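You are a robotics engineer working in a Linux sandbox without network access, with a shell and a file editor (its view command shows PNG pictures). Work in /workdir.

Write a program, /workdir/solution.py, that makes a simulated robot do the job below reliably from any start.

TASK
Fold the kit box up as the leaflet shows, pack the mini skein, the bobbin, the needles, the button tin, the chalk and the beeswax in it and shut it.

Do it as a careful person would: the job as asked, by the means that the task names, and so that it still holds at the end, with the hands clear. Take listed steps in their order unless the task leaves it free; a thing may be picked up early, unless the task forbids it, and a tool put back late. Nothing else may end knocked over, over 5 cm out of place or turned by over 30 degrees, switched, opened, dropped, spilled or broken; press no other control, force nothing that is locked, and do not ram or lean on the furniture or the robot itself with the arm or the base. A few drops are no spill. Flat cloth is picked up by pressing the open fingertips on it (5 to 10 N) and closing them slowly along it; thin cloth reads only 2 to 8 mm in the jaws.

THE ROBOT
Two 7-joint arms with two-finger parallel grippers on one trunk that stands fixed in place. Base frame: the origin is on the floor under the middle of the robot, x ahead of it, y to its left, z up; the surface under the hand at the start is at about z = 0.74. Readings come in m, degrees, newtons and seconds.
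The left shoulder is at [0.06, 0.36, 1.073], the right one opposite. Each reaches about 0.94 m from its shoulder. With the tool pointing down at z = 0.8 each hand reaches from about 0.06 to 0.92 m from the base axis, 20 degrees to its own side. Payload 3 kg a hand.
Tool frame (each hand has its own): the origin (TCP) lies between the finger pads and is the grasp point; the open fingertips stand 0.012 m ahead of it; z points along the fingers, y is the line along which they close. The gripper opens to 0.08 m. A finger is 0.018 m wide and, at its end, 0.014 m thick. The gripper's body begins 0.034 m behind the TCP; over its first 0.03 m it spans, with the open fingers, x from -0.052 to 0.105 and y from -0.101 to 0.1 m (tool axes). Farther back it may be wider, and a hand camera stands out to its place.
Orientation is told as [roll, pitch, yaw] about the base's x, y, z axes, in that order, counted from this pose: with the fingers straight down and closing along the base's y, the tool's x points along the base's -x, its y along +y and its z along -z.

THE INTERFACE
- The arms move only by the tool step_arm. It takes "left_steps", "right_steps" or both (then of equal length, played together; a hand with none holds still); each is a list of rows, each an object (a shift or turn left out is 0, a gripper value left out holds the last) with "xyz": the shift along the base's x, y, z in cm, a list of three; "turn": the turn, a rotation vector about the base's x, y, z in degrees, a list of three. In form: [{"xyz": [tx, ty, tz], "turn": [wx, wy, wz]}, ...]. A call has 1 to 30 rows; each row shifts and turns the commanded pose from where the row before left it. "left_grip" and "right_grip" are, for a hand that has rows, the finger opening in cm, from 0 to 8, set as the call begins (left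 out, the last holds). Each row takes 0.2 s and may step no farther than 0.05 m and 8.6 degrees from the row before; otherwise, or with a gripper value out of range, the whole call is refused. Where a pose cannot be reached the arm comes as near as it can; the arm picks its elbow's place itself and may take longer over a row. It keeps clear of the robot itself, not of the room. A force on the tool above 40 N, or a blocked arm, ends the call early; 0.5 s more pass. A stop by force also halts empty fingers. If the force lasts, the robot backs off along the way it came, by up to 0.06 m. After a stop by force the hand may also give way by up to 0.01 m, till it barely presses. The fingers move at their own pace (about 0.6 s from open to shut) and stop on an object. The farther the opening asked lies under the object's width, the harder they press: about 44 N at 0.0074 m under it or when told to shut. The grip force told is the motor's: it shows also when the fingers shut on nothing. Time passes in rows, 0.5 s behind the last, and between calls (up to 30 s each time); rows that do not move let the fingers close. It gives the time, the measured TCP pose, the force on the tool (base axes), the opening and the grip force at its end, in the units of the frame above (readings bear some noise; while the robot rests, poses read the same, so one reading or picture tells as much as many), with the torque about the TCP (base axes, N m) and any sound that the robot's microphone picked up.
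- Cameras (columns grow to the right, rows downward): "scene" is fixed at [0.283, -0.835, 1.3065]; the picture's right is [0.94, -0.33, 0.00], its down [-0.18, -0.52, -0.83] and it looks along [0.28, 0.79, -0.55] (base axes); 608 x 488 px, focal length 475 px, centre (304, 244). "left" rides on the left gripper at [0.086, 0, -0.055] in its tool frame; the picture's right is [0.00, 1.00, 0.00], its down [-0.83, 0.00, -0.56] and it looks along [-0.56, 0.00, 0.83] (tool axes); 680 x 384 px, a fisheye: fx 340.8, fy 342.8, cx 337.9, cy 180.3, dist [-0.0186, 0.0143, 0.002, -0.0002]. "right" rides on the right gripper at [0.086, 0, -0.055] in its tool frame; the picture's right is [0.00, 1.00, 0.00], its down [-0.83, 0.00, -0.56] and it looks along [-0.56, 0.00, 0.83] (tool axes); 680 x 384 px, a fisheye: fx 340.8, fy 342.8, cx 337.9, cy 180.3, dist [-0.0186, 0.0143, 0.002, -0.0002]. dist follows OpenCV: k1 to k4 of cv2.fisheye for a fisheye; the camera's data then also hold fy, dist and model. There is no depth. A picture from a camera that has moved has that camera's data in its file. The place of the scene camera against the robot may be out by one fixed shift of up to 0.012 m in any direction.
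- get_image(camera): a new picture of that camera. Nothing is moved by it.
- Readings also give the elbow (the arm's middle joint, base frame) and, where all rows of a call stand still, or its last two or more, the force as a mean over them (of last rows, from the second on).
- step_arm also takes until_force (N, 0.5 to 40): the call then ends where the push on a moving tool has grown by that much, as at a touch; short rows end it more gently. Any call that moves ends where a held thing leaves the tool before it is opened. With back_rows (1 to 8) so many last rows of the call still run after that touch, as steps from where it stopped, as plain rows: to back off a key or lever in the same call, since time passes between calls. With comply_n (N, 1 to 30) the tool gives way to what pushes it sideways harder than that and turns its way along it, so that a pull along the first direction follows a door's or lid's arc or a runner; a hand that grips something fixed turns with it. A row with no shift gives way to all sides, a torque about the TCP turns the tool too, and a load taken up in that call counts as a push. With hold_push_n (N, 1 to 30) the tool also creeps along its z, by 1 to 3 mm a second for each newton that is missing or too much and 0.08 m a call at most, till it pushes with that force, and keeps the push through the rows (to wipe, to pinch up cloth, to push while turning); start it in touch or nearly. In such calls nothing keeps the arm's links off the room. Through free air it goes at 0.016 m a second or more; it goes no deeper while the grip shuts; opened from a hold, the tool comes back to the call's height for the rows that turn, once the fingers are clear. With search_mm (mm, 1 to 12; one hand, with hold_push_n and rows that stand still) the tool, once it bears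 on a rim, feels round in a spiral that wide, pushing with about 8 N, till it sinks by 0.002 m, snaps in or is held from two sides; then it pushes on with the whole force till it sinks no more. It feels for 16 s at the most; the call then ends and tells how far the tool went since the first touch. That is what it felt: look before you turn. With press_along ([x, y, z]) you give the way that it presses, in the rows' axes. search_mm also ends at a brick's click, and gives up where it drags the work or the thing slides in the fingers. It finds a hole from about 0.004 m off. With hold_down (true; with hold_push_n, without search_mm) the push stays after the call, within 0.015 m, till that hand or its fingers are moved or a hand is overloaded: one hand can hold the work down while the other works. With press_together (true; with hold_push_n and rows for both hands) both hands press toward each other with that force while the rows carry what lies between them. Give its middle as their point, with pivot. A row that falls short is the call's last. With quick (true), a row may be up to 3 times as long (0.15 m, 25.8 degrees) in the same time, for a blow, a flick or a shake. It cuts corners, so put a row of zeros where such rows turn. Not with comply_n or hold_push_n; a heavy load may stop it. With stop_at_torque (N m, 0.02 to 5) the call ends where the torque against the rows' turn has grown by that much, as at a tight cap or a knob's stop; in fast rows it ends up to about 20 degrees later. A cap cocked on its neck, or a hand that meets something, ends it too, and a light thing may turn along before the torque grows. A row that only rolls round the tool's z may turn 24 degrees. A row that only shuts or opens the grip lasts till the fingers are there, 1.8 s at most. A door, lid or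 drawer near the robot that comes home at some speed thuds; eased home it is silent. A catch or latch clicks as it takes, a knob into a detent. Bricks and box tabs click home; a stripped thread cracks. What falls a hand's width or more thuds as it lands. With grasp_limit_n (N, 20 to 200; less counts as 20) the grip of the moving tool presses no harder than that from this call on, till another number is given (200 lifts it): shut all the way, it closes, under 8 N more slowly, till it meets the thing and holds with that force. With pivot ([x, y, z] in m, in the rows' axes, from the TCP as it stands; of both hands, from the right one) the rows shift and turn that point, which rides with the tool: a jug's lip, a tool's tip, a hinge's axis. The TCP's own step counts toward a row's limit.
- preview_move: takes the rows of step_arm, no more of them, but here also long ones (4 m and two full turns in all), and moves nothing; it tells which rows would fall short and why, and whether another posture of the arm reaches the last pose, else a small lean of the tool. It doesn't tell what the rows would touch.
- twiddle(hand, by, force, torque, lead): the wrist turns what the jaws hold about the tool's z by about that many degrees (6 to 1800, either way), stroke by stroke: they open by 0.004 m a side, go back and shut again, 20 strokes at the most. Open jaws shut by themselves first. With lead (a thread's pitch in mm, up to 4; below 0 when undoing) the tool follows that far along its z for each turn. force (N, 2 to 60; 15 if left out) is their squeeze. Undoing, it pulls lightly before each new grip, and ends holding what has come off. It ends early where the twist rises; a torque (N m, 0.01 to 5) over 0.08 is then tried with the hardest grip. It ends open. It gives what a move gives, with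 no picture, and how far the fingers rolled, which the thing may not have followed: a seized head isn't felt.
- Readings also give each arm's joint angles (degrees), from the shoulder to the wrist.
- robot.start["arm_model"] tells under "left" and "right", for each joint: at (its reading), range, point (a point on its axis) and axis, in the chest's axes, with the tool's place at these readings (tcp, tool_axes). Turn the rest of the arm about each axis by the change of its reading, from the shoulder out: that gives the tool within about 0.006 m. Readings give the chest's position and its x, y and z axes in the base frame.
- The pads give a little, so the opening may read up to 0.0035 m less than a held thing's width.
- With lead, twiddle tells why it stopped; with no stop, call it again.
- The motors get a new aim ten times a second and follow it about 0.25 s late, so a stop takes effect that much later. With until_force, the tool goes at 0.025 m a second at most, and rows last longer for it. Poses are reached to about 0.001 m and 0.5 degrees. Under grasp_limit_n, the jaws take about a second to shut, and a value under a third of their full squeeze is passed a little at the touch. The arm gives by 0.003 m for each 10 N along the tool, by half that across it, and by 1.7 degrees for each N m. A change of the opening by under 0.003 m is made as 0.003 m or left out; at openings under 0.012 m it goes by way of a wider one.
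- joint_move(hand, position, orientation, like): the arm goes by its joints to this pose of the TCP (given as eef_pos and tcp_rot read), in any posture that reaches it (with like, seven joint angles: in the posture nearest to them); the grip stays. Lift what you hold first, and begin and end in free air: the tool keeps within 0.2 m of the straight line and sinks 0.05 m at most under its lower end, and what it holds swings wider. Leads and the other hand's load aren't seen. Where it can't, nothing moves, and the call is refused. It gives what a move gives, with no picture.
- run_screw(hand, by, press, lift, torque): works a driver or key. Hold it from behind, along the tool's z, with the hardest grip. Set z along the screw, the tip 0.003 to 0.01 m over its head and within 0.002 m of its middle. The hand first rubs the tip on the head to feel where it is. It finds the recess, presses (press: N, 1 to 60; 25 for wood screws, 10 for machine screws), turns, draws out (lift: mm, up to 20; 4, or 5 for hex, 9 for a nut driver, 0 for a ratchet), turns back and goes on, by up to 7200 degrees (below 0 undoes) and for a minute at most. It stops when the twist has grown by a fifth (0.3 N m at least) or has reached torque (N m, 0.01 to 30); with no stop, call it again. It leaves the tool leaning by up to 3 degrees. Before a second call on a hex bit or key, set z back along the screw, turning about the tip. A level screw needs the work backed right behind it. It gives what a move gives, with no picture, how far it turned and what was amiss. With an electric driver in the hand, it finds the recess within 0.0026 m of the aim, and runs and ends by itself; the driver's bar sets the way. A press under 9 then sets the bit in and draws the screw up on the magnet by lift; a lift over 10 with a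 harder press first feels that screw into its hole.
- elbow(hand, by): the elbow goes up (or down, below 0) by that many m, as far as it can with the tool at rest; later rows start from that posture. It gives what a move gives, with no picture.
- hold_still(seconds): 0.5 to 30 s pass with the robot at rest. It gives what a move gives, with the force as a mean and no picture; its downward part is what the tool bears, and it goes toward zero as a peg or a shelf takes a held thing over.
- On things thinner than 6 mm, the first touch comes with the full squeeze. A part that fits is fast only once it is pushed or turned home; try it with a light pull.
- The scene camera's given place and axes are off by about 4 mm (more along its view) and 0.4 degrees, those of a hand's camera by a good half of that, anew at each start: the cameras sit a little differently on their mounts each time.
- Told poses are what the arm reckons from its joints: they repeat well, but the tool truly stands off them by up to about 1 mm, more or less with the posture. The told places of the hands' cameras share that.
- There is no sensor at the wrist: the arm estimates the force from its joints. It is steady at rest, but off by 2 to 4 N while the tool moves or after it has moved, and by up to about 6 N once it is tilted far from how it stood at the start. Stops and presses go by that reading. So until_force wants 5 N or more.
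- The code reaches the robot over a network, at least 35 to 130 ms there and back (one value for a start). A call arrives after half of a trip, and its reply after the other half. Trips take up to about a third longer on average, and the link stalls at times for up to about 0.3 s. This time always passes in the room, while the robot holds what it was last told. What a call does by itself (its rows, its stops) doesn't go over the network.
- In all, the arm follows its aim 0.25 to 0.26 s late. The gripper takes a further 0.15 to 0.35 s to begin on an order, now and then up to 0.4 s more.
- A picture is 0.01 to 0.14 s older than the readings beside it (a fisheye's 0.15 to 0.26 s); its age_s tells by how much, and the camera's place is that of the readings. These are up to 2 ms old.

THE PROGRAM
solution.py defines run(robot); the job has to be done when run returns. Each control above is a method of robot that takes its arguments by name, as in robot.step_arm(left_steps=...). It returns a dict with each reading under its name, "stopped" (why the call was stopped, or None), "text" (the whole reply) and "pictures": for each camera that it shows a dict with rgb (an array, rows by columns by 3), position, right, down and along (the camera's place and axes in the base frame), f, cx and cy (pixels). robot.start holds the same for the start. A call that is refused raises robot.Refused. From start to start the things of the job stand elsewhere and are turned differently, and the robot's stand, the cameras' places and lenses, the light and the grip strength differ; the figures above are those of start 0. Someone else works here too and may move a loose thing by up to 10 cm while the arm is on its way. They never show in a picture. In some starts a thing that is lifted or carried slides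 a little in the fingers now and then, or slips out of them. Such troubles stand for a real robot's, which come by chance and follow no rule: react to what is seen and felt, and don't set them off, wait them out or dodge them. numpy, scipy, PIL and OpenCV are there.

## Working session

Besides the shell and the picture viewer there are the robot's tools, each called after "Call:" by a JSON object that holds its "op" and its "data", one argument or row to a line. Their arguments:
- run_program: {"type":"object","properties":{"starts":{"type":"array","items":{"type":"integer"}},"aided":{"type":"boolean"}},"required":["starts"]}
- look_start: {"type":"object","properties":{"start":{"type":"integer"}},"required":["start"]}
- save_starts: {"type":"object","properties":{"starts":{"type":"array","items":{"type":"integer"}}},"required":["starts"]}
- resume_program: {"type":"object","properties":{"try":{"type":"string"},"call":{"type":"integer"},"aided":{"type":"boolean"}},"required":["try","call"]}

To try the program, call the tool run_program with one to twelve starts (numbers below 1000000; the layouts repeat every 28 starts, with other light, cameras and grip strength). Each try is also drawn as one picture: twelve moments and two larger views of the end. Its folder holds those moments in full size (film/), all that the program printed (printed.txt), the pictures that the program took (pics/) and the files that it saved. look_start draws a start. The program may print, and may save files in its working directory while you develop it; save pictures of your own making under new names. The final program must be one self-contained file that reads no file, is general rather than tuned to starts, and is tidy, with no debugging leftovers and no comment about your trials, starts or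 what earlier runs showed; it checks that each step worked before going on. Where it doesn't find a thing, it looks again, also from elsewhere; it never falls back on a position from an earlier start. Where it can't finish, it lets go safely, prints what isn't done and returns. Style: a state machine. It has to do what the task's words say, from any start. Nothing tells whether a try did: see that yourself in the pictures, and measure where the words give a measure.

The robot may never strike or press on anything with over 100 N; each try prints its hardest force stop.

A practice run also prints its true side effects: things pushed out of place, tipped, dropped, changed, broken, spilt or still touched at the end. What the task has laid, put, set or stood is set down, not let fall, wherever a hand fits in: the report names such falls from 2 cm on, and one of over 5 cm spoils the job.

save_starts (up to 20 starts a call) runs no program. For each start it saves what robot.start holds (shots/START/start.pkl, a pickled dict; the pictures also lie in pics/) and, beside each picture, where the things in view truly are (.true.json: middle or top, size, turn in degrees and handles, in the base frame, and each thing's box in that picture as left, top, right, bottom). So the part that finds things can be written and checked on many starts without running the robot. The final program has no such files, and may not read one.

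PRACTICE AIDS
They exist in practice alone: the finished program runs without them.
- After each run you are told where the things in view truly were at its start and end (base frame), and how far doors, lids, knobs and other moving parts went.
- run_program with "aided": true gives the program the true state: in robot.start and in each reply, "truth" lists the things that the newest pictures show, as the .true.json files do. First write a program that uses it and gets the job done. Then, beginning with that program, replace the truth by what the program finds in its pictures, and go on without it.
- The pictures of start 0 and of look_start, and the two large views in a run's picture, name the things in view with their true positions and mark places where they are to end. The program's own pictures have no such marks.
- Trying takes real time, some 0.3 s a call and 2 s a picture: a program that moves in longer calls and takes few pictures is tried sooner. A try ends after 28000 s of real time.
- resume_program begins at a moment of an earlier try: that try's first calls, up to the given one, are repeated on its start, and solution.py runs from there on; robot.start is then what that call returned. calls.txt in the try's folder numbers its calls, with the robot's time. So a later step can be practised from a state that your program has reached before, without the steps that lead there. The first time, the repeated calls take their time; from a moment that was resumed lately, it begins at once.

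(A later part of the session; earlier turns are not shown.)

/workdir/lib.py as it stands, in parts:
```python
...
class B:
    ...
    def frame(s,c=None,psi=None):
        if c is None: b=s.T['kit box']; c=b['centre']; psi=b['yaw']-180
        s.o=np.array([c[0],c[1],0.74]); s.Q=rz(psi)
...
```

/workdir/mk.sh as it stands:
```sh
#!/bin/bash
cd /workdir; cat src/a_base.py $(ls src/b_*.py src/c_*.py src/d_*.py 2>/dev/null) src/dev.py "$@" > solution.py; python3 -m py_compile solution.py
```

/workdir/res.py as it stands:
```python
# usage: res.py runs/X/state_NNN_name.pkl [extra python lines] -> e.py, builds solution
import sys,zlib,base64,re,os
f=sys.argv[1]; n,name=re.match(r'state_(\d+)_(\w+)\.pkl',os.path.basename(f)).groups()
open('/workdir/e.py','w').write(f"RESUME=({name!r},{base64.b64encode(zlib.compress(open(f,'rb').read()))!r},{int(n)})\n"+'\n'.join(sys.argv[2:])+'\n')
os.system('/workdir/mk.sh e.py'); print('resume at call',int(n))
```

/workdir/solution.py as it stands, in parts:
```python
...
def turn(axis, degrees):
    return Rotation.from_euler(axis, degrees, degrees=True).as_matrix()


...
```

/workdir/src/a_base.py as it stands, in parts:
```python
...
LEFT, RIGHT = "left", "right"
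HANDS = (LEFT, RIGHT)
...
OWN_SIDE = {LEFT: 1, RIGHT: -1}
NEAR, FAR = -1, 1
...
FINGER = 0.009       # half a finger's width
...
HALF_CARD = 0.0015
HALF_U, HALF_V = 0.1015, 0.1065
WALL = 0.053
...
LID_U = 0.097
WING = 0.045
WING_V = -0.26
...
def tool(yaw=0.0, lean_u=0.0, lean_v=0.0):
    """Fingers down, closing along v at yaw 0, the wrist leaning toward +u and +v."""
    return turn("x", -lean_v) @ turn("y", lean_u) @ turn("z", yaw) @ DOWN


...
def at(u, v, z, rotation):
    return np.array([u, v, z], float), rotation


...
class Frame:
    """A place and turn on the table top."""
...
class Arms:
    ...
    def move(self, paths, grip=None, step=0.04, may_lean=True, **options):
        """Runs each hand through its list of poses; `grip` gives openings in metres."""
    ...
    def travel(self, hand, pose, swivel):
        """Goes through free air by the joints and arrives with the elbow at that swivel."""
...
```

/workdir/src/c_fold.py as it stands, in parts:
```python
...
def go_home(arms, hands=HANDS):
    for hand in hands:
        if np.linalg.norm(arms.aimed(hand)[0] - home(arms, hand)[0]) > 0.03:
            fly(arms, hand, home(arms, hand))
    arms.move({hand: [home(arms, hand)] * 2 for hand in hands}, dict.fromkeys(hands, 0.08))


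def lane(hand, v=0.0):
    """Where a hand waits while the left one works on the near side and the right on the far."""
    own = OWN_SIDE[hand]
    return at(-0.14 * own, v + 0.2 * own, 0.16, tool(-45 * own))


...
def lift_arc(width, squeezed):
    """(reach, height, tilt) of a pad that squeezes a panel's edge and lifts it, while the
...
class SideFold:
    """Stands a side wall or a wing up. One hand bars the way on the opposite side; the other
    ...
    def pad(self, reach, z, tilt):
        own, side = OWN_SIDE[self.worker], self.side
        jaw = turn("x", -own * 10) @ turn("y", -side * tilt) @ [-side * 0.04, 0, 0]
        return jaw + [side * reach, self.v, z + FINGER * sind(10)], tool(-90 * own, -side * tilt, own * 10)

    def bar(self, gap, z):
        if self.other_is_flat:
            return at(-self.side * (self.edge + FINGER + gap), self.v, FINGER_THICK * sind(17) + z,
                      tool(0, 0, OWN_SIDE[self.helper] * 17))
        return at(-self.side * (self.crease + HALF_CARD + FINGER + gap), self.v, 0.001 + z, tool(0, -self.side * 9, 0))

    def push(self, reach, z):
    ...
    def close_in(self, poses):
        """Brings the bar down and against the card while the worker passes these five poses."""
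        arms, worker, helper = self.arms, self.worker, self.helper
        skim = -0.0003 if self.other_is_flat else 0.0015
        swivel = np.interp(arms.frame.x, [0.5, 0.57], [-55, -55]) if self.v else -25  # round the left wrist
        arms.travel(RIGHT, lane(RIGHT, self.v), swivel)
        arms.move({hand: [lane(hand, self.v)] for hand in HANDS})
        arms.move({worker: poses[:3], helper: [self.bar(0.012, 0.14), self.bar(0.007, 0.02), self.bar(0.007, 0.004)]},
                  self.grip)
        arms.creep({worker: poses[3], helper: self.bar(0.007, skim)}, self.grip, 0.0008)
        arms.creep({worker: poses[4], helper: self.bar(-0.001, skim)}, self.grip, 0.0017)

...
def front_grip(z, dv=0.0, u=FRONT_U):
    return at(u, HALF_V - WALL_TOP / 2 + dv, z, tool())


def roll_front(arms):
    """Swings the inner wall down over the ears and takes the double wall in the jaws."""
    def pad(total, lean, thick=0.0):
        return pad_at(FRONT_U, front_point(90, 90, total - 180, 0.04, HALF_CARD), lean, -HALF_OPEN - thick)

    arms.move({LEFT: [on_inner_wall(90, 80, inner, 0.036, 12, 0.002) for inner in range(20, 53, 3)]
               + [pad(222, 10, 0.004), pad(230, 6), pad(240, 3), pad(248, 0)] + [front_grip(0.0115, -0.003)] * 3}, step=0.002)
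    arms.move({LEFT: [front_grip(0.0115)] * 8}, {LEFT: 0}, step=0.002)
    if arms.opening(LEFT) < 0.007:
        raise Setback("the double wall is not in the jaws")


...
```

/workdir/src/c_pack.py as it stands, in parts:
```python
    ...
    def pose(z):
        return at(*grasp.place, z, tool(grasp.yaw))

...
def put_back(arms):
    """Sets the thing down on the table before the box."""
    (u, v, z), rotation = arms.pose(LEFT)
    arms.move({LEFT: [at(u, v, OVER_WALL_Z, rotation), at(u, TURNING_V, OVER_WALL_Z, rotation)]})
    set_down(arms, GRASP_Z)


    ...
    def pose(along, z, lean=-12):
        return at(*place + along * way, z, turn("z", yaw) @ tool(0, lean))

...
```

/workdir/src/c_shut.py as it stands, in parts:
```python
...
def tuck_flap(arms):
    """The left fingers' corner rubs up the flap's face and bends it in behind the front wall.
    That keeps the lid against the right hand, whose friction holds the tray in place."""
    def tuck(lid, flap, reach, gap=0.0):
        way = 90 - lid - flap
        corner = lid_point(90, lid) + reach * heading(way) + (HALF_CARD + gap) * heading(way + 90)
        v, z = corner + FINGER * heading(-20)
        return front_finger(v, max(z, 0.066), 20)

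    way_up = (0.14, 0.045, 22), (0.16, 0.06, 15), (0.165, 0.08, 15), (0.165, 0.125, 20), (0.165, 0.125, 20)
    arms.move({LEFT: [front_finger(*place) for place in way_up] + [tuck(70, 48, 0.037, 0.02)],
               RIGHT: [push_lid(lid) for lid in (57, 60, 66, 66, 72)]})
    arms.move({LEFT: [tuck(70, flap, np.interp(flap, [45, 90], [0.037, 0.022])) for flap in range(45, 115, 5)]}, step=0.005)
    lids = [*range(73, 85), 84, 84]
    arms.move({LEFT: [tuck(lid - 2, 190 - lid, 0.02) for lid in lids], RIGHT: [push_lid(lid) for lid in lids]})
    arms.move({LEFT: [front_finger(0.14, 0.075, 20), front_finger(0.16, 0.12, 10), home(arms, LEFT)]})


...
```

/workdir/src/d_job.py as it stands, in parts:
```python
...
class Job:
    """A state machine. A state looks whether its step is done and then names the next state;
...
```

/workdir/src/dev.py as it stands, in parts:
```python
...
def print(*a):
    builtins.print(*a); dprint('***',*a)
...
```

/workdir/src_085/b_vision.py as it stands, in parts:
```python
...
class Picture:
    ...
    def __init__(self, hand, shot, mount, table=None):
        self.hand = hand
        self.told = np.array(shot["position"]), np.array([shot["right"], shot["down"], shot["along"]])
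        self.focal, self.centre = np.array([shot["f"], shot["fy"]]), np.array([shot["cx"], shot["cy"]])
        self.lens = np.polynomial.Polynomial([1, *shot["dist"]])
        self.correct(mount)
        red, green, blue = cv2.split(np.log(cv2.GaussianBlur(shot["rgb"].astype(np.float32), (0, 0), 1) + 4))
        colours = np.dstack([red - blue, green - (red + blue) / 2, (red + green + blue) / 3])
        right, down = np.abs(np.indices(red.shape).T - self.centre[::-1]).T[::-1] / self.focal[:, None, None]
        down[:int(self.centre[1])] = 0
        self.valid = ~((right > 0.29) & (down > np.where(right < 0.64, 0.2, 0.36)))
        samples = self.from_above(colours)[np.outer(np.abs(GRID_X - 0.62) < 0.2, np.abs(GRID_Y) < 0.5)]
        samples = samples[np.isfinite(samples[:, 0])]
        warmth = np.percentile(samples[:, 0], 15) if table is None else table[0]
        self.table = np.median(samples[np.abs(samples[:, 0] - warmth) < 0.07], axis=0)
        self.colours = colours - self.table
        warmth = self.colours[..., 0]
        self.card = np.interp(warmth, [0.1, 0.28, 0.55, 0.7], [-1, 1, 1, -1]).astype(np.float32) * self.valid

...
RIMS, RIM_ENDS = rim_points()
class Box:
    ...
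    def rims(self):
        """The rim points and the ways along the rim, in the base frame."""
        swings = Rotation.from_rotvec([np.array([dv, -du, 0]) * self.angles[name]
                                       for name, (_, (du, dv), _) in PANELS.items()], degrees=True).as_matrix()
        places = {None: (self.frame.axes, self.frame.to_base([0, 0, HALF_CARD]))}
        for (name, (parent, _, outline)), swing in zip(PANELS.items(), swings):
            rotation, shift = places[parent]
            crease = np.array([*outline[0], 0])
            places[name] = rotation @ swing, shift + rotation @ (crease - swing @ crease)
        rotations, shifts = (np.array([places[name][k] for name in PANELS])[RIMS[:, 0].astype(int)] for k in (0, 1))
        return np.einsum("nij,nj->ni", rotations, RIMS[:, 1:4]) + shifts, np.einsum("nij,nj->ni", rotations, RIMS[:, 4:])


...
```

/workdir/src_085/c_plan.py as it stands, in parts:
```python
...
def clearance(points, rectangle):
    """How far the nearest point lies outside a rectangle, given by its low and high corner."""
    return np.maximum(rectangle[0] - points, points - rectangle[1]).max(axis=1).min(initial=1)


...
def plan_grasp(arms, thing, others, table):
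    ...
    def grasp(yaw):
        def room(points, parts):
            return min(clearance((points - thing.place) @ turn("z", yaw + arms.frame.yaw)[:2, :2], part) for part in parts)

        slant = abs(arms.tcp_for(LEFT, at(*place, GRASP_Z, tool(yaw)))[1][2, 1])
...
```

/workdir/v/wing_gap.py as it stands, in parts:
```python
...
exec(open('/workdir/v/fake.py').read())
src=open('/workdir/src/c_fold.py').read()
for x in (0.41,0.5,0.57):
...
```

Call:
{"op": "resume_program", "data": {
  "try": "105_start131",
  "call": 222,
  "aided": true
}}

```text
start 131: the program ran to its end; ended at 447 s after 58 calls; force stops 0; side effects: kit lid is still touched; picture: runs/108_start131/film.png
truly, at the start (base frame, m): kit box middle [0.595, -0.059, 0.741], turned -160.0 degrees; mini skein middle [0.781, 0.396, 0.75], turned 177.0 degrees; kit box inside top [0.596, -0.06, 0.743], turned -160.0 degrees; bobbin middle [0.627, 0.273, 0.75], turned -10.0 degrees; needles middle [0.594, 0.364, 0.748], turned -174.0 degrees; button tin middle [0.565, 0.217, 0.749], turned 0.0 degrees; chalk middle [0.714, 0.273, 0.748], turned 66.0 degrees; beeswax middle [0.635, 0.462, 0.748], turned 19.0 degrees; kit box right side middle [0.474, -0.102, 0.741], turned to 0.0 degrees (shut 90.0, open 0.0); kit box right front ear middle [0.43, 0.023, 0.741], turned to -0.0 degrees (shut 90.0, open 0.0); kit box front wall middle [0.551, 0.067, 0.741], turned to -0.0 degrees (shut 90.0, open 0.0); kit box wall top middle [0.541, 0.095, 0.741], turned to -0.0 degrees (shut 90.0, open 0.0); kit box inner wall middle [0.531, 0.123, 0.741], turned to 0.0 degrees (shut 90.0, open 0.0); kit box right back ear middle [0.519, -0.226, 0.741], turned to 0.0 degrees (shut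 90.0, open 0.0); kit box back wall middle [0.64, -0.184, 0.741], turned to -0.0 degrees (shut 90.0, open 0.0); kit box left side middle [0.716, -0.016, 0.741], turned to 0.0 degrees (shut 90.0, open 0.0)
truly, at the end (base frame, m): kit box middle [0.567, 0.032, 0.742], turned 180.0 degrees; mini skein middle [0.781, 0.396, 0.75], turned 177.0 degrees; kit box inside top [0.567, 0.03, 0.743], turned 180.0 degrees; bobbin middle [0.627, 0.273, 0.75], turned -10.0 degrees; needles middle [0.594, 0.364, 0.748], turned -174.0 degrees; button tin middle [0.565, 0.217, 0.749], turned 0.0 degrees; chalk middle [0.714, 0.273, 0.748], turned 66.0 degrees; beeswax middle [0.635, 0.462, 0.748], turned 19.0 degrees; kit box left lid wing middle [0.684, -0.234, 0.743], turned to 1.4 degrees (shut 90.0, open 0.0); kit box right lid wing middle [0.471, -0.232, 0.764], turned to 96.2 degrees (shut 90.0, open 0.0); kit box lid middle [0.566, -0.23, 0.743], turned to 0.7 degrees (shut 90.0, open 0.0); kit box lid flap middle [0.565, -0.346, 0.761], turned to 47.0 degrees (shut 90.0, open 0.0); kit box right back ear middle [0.494, -0.07, 0.768], turned to 91.2 degrees (shut 90.0, open 0.0); kit box left back ear middle [0.639, -0.072, 0.768], turned to 90.0 degrees (shut 90.0, open 0.0); kit box back wall middle [0.566, -0.102, 0.741], turned to 0.0 degrees (shut 90.0, open 0.0); kit box right side middle [0.465, 0.032, 0.768], turned to 89.8 degrees (shut 90.0, open 0.0)
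truly, parts that move: kit box right side turns from 90 (shut) to 0 (open) degrees: 0 at the start, 0 to 89.8 on the way, 89.8 at the end; kit box right front ear turns from 90 (shut) to 0 (open) degrees: -0 at the start, -0 to -0 on the way, -0 at the end; kit box front wall turns from 90 (shut) to 0 (open) degrees: -0 at the start, -0 to 89.6 on the way, 89.6 at the end; kit box wall top turns from 90 (shut) to 0 (open) degrees: -0 at the start, -0 to 80.1 on the way, 80.1 at the end; kit box inner wall turns from 90 (shut) to 0 (open) degrees: 0 at the start, 0 to 99 on the way, 99 at the end; kit box right back ear turns from 90 (shut) to 0 (open) degrees: 0 at the start, 0 to 91.2 on the way, 91.2 at the end; kit box back wall turns from 90 (shut) to 0 (open) degrees: -0 at the start, -0 to -0 on the way, 0 at the end; kit box left side turns from 90 (shut) to 0 (open) degrees: 0 at the start, 0 to 89.8 on the way, 89.8 at the end
{} XXXXXX
{'tmax': 8} ..XXXX
{'ldv': 0.02} ....XX
{'ldv': 0.02, 'tmax': 8} ....XX
{'dv': -0.02, 'ldv': 0.0} ...XXX
{'dv': -0.015, 'ldv': 0.015} ......
{'rlean': 14} ....XX
{'tmax': 9, 'ldv': 0.02, 'dv': -0.01} ......
[60.6, 52.6, -4.2, 88.7, -7.6, 34.5, 64.0] [-46.1, 74.2, 63.1, 101.8, -68.0, 55.9, -46.3]
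stopped
END  | 1,2 y0 RS=90 RBE=91 FL=47 BW=0 WT=80 RW=96 IW=99 LBE=90 LW=1 FW=90 LFE=90 LS=90 LID=1
```

```bash
cd /workdir && python3 - <<'E'
p='src/c_fold.py'; s=open(p).read()
s=s.replace("""        swivel = np.interp(arms.frame.x, [0.5, 0.57], [-55, -55]) if self.v else -25  # round the left wrist
        arms.travel(RIGHT, lane(RIGHT, self.v), swivel)
""","""        arms.travel(RIGHT, lane(RIGHT, self.v), np.interp(self.v, [WING_V, 0], [-55, -25]))
""")
s=s.replace("""        return at(-self.side * (self.crease + HALF_CARD + FINGER + gap), self.v, 0.001 + z, tool(0, -self.side * 9, 0))
""","""        return at(-self.side * (self.crease + HALF_CARD + FINGER + gap), self.v + OWN_SIDE[self.helper] * 0.02,
                  0.001 + z, tool(0, -self.side * 9, 0))
""")
open(p,'w').write(s)
E
cat > /tmp/x.py <<'E'
def fold_wings(j):
    arms=j.arms; go_home(arms)
    for x in (0.57,0.41):
      for (y,side,crease,width,v,flat) in ((0.03,NEAR,LID_U,WING,WING_V,True),(0.03,FAR,LID_U,WING,WING_V,False),(-0.1,FAR,HALF_U,WALL,0,False)):
        arms.frame=Frame(x,y,0); f=SideFold(arms,side,crease,width,v,flat); w,h=f.worker,f.helper
        go_home(arms)
        arms.travel(RIGHT, lane(RIGHT, v), np.interp(v, [WING_V, 0], [-55, -25]))
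        arms.move({hand: [lane(hand, v)] for hand in HANDS})
        arms.move({w:[f.pad(f.edge+0.011,0.14,-3)],h:[f.bar(0.012,0.14)]})
        def pv(d):
            depth=0.0105+d/2
            p0=[f.pad(f.edge+0.007,0.02,-3),f.pad(f.edge-depth,-0.002,-3)]
            path=p0+[f.pad(r,z-0.0025,t) for r,z,t in lift_arc(width,f.edge-depth)]
            rows,_=arms.rows({w:path,h:[f.bar(0.007,0.02),f.bar(-depth,-0.001)]},0.05,True)
            r=arms.robot.preview_move(left_steps=rows[LEFT],right_steps=rows[RIGHT])
            return '.' if 'every row' in r['text'] else 'X'
        print(x,side,v,''.join(pv(d) for d in (0,0.003,0.006,0.01,0.015,0.02,0.03)))
        arms.move({hand: [lane(hand, v)] for hand in HANDS})
    raise Stop
Job.fold_wings=fold_wings
E
python3 res.py runs/105_start131/state_222_fold_wings.pkl MAXSET=1 "$(cat /tmp/x.py)"
```

```text
resume at call 222
```

Call:
{"op": "resume_program", "data": {
  "try": "105_start131",
  "call": 222,
  "aided": true
}}

```text
start 131: the program ran to its end; ended at 523 s after 85 calls; force stops 0; side effects: none; picture: runs/109_start131/film.png
truly, at the start (base frame, m): kit box middle [0.595, -0.059, 0.741], turned -160.0 degrees; mini skein middle [0.781, 0.396, 0.75], turned 177.0 degrees; kit box inside top [0.596, -0.06, 0.743], turned -160.0 degrees; bobbin middle [0.627, 0.273, 0.75], turned -10.0 degrees; needles middle [0.594, 0.364, 0.748], turned -174.0 degrees; button tin middle [0.565, 0.217, 0.749], turned 0.0 degrees; chalk middle [0.714, 0.273, 0.748], turned 66.0 degrees; beeswax middle [0.635, 0.462, 0.748], turned 19.0 degrees; kit box right side middle [0.474, -0.102, 0.741], turned to 0.0 degrees (shut 90.0, open 0.0); kit box right front ear middle [0.43, 0.023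, 0.741], turned to -0.0 degrees (shut 90.0, open 0.0); kit box front wall middle [0.551, 0.067, 0.741], turned to -0.0 degrees (shut 90.0, open 0.0); kit box wall top middle [0.541, 0.095, 0.741], turned to -0.0 degrees (shut 90.0, open 0.0); kit box inner wall middle [0.531, 0.123, 0.741], turned to 0.0 degrees (shut 90.0, open 0.0); kit box right back ear middle [0.519, -0.226, 0.741], turned to 0.0 degrees (shut 90.0, open 0.0); kit box back wall middle [0.64, -0.184, 0.741], turned to -0.0 degrees (shut 90.0, open 0.0); kit box left side middle [0.716, -0.016, 0.741], turned to 0.0 degrees (shut 90.0, open 0.0)
truly, at the end (base frame, m): kit box middle [0.567, 0.031, 0.741], turned 180.0 degrees; mini skein middle [0.781, 0.396, 0.75], turned 177.0 degrees; kit box inside top [0.567, 0.03, 0.743], turned 180.0 degrees; bobbin middle [0.627, 0.273, 0.75], turned -10.0 degrees; needles middle [0.594, 0.364, 0.748], turned -174.0 degrees; chalk middle [0.714, 0.273, 0.748], turned 66.0 degrees; kit box lid flap middle [0.566, -0.346, 0.762], turned to 47.0 degrees (shut 90.0, open 0.0); kit box right lid wing middle [0.471, -0.233, 0.765], turned to 96.2 degrees (shut 90.0, open 0.0); kit box lid middle [0.566, -0.23, 0.744], turned to 1.1 degrees (shut 90.0, open 0.0); kit box left lid wing middle [0.684, -0.234, 0.744], turned to 1.4 degrees (shut 90.0, open 0.0); kit box right side middle [0.465, 0.032, 0.768], turned to 89.8 degrees (shut 90.0, open 0.0); kit box back wall middle [0.566, -0.102, 0.741], turned to 0.0 degrees (shut 90.0, open 0.0); kit box right front ear middle [0.495, 0.135, 0.768], turned to 89.6 degrees (shut 90.0, open 0.0); kit box right back ear middle [0.494, -0.071, 0.768], turned to 91.2 degrees (shut 90.0, open 0.0); kit box left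 back ear middle [0.639, -0.072, 0.768], turned to 90.0 degrees (shut 90.0, open 0.0); kit box wall top middle [0.567, 0.135, 0.795], turned to 80.1 degrees (shut 90.0, open 0.0)
truly, parts that move: kit box right side turns from 90 (shut) to 0 (open) degrees: 0 at the start, 0 to 89.8 on the way, 89.8 at the end; kit box right front ear turns from 90 (shut) to 0 (open) degrees: -0 at the start, -0 to 89.6 on the way, 89.6 at the end; kit box front wall turns from 90 (shut) to 0 (open) degrees: -0 at the start, -0 to 89.6 on the way, 89.6 at the end; kit box wall top turns from 90 (shut) to 0 (open) degrees: -0 at the start, -0 to 80.1 on the way, 80.1 at the end; kit box inner wall turns from 90 (shut) to 0 (open) degrees: 0 at the start, 0 to 99 on the way, 99 at the end; kit box right back ear turns from 90 (shut) to 0 (open) degrees: 0 at the start, 0 to 91.2 on the way, 91.2 at the end; kit box back wall turns from 90 (shut) to 0 (open) degrees: -0 at the start, -0 to -0 on the way, 0 at the end; kit box left side turns from 90 (shut) to 0 (open) degrees: 0 at the start, 0 to 89.8 on the way, 89.8 at the end
0.57 -1 -0.26 ....XXX
0.57 1 -0.26 ....XXX
0.57 1 0 .......
0.41 -1 -0.26 .......
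0.41 1 -0.26 .......
0.41 1 0 .......
stopped
END  | 157,131 y0 RS=90 RBE=91 FL=47 BW=0 WT=80 RW=96 IW=99 LBE=90 LW=1 FW=90 LFE=90 LS=90 LID=1
```

```bash
cd /workdir && grep -h 'drag_blank' runs/09[01]*/log.txt runs/105*/log.txt | cut -c1-150; grep -h 'drag_blank.*STOP' runs/08[5-9]*/log.txt | cut -c1-130; python3 -m pyflakes --version; python3 -m vulture --version
```

```text
20s #15 drag_blank L 0,60,9 F1,-1,-0 s6 R -0,-240,9 F0,-1,0 s-8 | -1,-0 y-0 
23s #16 drag_blank L 0,60,6 F-1,1,5 s6 R -0,-240,5 F-2,-1,3 s-8 | -1,-0 y-0 
38s #19 drag_blank L -153,1,5 F4,2,5 s8 R -179,-298,5 F2,0,6 s-8 | -124,-58 y-3 
39s #20 drag_blank L -20,50,103 F1,-0,-1 s6 R -23,-249,103 F1,-1,-0 s-4 | 13,-5 y1 
46s #26 drag_blank L 0,60,10 F-1,-0,-0 s7 R -0,-240,9 F-1,-2,1 s-5 | -2,1 y-0 
49s #27 drag_blank L -0,60,6 F-0,-1,5 s7 R 0,-240,5 F-0,2,3 s-5 | -2,1 y-0 
52s #28 drag_blank L -14,67,5 F4,-4,5 s8 R -22,-234,5 F1,-0,4 s-6 | -13,6 y-0 
53s #29 drag_blank L -2,62,103 F1,-0,-2 s5 R -4,-239,103 F1,-1,-0 s-3 | 2,-0 y1 
17s #15 drag_blank L -0,60,9 F-1,0,1 s10 R -0,-239,9 F-1,-1,2 s1 | -1,-1 y0 
20s #16 drag_blank L -0,60,6 F-2,0,9 s10 R -0,-240,5 F-1,-0,6 s1 | -1,-1 y0 
22s #17 drag_blank L 2,40,6 F-1,-1,-0 s8 R 1,-261,5 F0,0,1 s1 STOP stopped in row 10 (left hand): the force on the tool passed its limit at 40 N (t | 
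32s #25 drag_blank L -0,59,10 F0,1,1 s9 R -0,-240,9 F-0,-0,0 s1 | -1,-0 y1 
34s #26 drag_blank L -0,59,6 F-0,1,8 s10 R -0,-240,5 F-1,0,8 s1 | -1,-0 y1 
40s #27 drag_blank L 3,-4,6 F-2,5,12 s6 R 7,-304,5 F-0,3,8 s3 | 9,-56 y1 
41s #28 drag_blank L -0,52,103 F0,-0,-0 s1 R 2,-249,102 F-1,-2,-0 s-2 | 5,-1 y0 
18s #14 drag_blank L -0,60,10 F1,1,2 s8 R -1,-239,9 F-1,1,0 s-1 | -1,-0 y0 
20s #15 drag_blank L -0,60,6 F0,3,9 s9 R 0,-240,6 F-2,0,6 s-1 | -1,-0 y0 
23s #16 drag_blank L -19,46,6 F4,5,8 s8 R -24,-254,5 F3,2,9 s-2 | -15,-14 y-1 
25s #17 drag_blank L -3,58,102 F1,-0,-1 s3 R -3,-242,103 F1,-0,-1 s-0 | 3,-1 y0 
16s #14 drag_blank L -0,60,10 F-2,-0,1 s6 R 0,-239,10 F-2,-2,-1 s-8 | 0,-0 y0 
19s #15 drag_blank L -0,60,6 F-2,2,4 s6 R 0,-239,6 F-1,-1,6 s-8 | 0,-0 y0 
30s #17 drag_blank L -20,21,5 F-2,-1,6 s9 R -134,-256,6 F2,1,8 s-8 | -35,-35 y-16 
31s #18 drag_blank L -1,53,103 F-0,-0,1 s8 R -17,-245,103 F1,1,-2 s-3 | 5,-4 y4 
38s #24 drag_blank L -0,59,9 F-0,-2,0 s7 R 0,-240,9 F-1,-1,2 s-6 | 1,1 y0 
40s #25 drag_blank L -0,60,5 F-1,-1,4 s7 R 0,-240,6 F-2,1,9 s-6 | 1,1 y0 
43s #26 drag_blank L -0,64,6 F-3,-4,5 s8 R -19,-235,5 F3,-0,5 s-6 | -3,4 y-3 
45s #27 drag_blank L 0,61,102 F-2,-2,-1 s6 R -3,-240,103 F0,2,1 s-3 | 1,-1 y1 
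18s #14 drag_blank L -0,59,10 F1,1,-0 s11 R -0,-240,9 F-0,-4,-0 s1 | -0,1 y0 
20s #15 drag_blank L 0,59,5 F-1,0,4 s11 R -0,-240,5 F0,-4,7 s1 | -0,1 y0 
26s #16 drag_blank L -25,33,5 F1,-1,1 s8 R 74,-251,5 F0,-3,4 s4 STOP stopped in row 30 (right hand): the force on the tool passed its limit at 40 N ( 
42s #29 drag_blank L -0,59,9 F1,1,0 s9 R -0,-240,10 F3,-0,-1 s-2 | -0,1 y-0 
44s #30 drag_blank L -0,60,5 F-0,0,5 s9 R -0,-240,5 F1,-1,6 s-3 | -0,1 y-0 
50s #31 drag_blank L -43,35,5 F4,3,5 s7 R 66,-245,5 F-5,-2,10 s1 | -8,-13 y13 
51s #32 drag_blank L -7,58,102 F2,1,-1 s3 R 8,-241,103 F0,-2,-0 s1 | 11,2 y-6 
61s #42 drag_blank L -0,60,9 F0,0,-0 s8 R 0,-240,9 F0,-1,-1 s-3 | -0,1 y0 
63s #43 drag_blank L -1,60,5 F-1,1,5 s8 R -0,-240,5 F-2,-1,4 s-4 | -0,1 y0 
66s #44 drag_blank L -20,57,5 F2,1,3 s7 R 17,-241,5 F-3,-3,10 s-3 | -5,-0 y3 
68s #45 drag_blank L -3,60,103 F1,0,-1 s4 R 1,-240,103 F-2,-3,-0 s-0 | 6,1 y-3 
24s #17 drag_blank L -5,46,3 F1,-0,2 s-1 R 22,-252,3 F-1,2,1 w9.9g0 s-2 STOP stopped in row 5 (right hand): the force on the tool 
44s #29 drag_blank L -2,59,3 F-1,0,6 s-1 R 3,-241,3 F2,1,1 s-2 STOP stopped in row 2 (right hand): the force on the tool passed it
22s #17 drag_blank L -1,28,3 F2,-1,1 s2 R -4,-272,3 F-1,-0,5 s-1 STOP stopped in row 5 (left hand): the force on the tool passed i
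37s #27 drag_blank L -1,25,3 F1,0,1 s2 R -7,-275,3 F3,-0,1 s-1 STOP stopped in row 6 (left hand): the force on the tool passed its
python3.13: No module named pyflakes
python3.13: No module named vulture
```

```bash
cd /workdir && python3 - <<'E'
p='src/b_vision.py'; s=open(p).read()
old="""        self.table = np.median(samples[np.abs(samples[:, 0] - warmth) < 0.07], axis=0)
"""
new="""        samples = samples[np.abs(samples[:, 0] - warmth) < 0.07]
        self.table = np.median(samples, axis=0) if table is None or len(samples) > 100 else table
"""
assert old in s; open(p,'w').write(s.replace(old,new))
E
cat > fin.sh <<'E'
#!/bin/bash
cd /workdir; cat src/a_base.py src/b_*.py src/c_*.py src/d_job.py > solution.py; python3 -m py_compile solution.py
E
chmod +x fin.sh; ./fin.sh; python3 - <<'E'
import ast,re,collections
s=open('/workdir/solution.py').read(); t=ast.parse(s)
uses=collections.Counter()
defs=set()
for n in ast.walk(t):
    if isinstance(n,ast.Name):
        (defs.add(n.id) if isinstance(n.ctx,ast.Store) else uses.update([n.id]))
    elif isinstance(n,ast.Attribute):
        (defs.add(n.attr) if isinstance(n.ctx,ast.Store) else uses.update([n.attr]))
    elif isinstance(n,(ast.FunctionDef,ast.ClassDef)): defs.add(n.name)
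print('unused',sorted(d for d in defs if not uses[d]))
for f in ast.walk(t):
    if isinstance(f,ast.FunctionDef):
        st={n.id for n in ast.walk(f) if isinstance(n,ast.Name) and isinstance(n.ctx,ast.Store)}|{a.arg for a in f.args.args}
        ld={n.id for n in ast.walk(f) if isinstance(n,ast.Name) and isinstance(n.ctx,ast.Load)}
        if st-ld-{'_','self'}: print(f.name,st-ld-{'_','self'})
print(len(s.splitlines()),[ (i+1,len(l)) for i,l in enumerate(s.splitlines()) if len(l)>120])
E
```

```text
unused ['_', '__init__']
put_back {'z'}
1680 [(447, 121), (977, 126), (1226, 123), (1314, 124)]
```

```bash
cd /workdir && python3 - <<'E'
def rep(p,old,new):
    s=open(p).read(); assert s.count(old)==1,(p,old); open(p,'w').write(s.replace(old,new))
rep('src/c_pack.py',"(u, v, z), rotation = arms.pose(LEFT)","(u, v, _), rotation = arms.pose(LEFT)")
rep('src/b_vision.py','''        return np.einsum("nij,nj->ni", rotations, RIMS[:, 1:4]) + shifts, np.einsum("nij,nj->ni", rotations, RIMS[:, 4:])
''','''        points, ways = (np.einsum("nij,nj->ni", rotations, part) for part in (RIMS[:, 1:4], RIMS[:, 4:]))
        return points + shifts, ways
''')
rep('src/c_fold.py','''               + [pad(222, 10, 0.004), pad(230, 6), pad(240, 3), pad(248, 0)] + [front_grip(0.0115, -0.003)] * 3}, step=0.002)
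''','''               + [pad(222, 10, 0.004), pad(230, 6), pad(240, 3), pad(248, 0)]
               + [front_grip(0.0115, -0.003)] * 3}, step=0.002)
''')
rep('src/c_plan.py','''            return min(clearance((points - thing.place) @ turn("z", yaw + arms.frame.yaw)[:2, :2], part) for part in parts)
''','''            around = (points - thing.place) @ turn("z", yaw + arms.frame.yaw)[:2, :2]
            return min(clearance(around, part) for part in parts)
''')
rep('src/c_shut.py','''    arms.move({LEFT: [tuck(70, flap, np.interp(flap, [45, 90], [0.037, 0.022])) for flap in range(45, 115, 5)]}, step=0.005)
''','''    arms.move({LEFT: [tuck(70, flap, np.interp(flap, [45, 90], [0.037, 0.022])) for flap in range(45, 115, 5)]},
              step=0.005)
''')
E
./fin.sh; python3 v/fake.py 8 19 21 3 | uniq | head; rm -rf src_110; cp -r src src_110; cp solution.py src_110/solution_tidy.txt
```

```text
  lean [ 7. -2.] w 0.034641016151377546 z 0.0065
The box is folded, packed and shut.
=== layout 8 t=667
The box is folded, packed and shut.
=== layout 19 t=675
The box is folded, packed and shut.
=== layout 21 t=673
The box is folded, packed and shut.
=== layout 3 t=675
```

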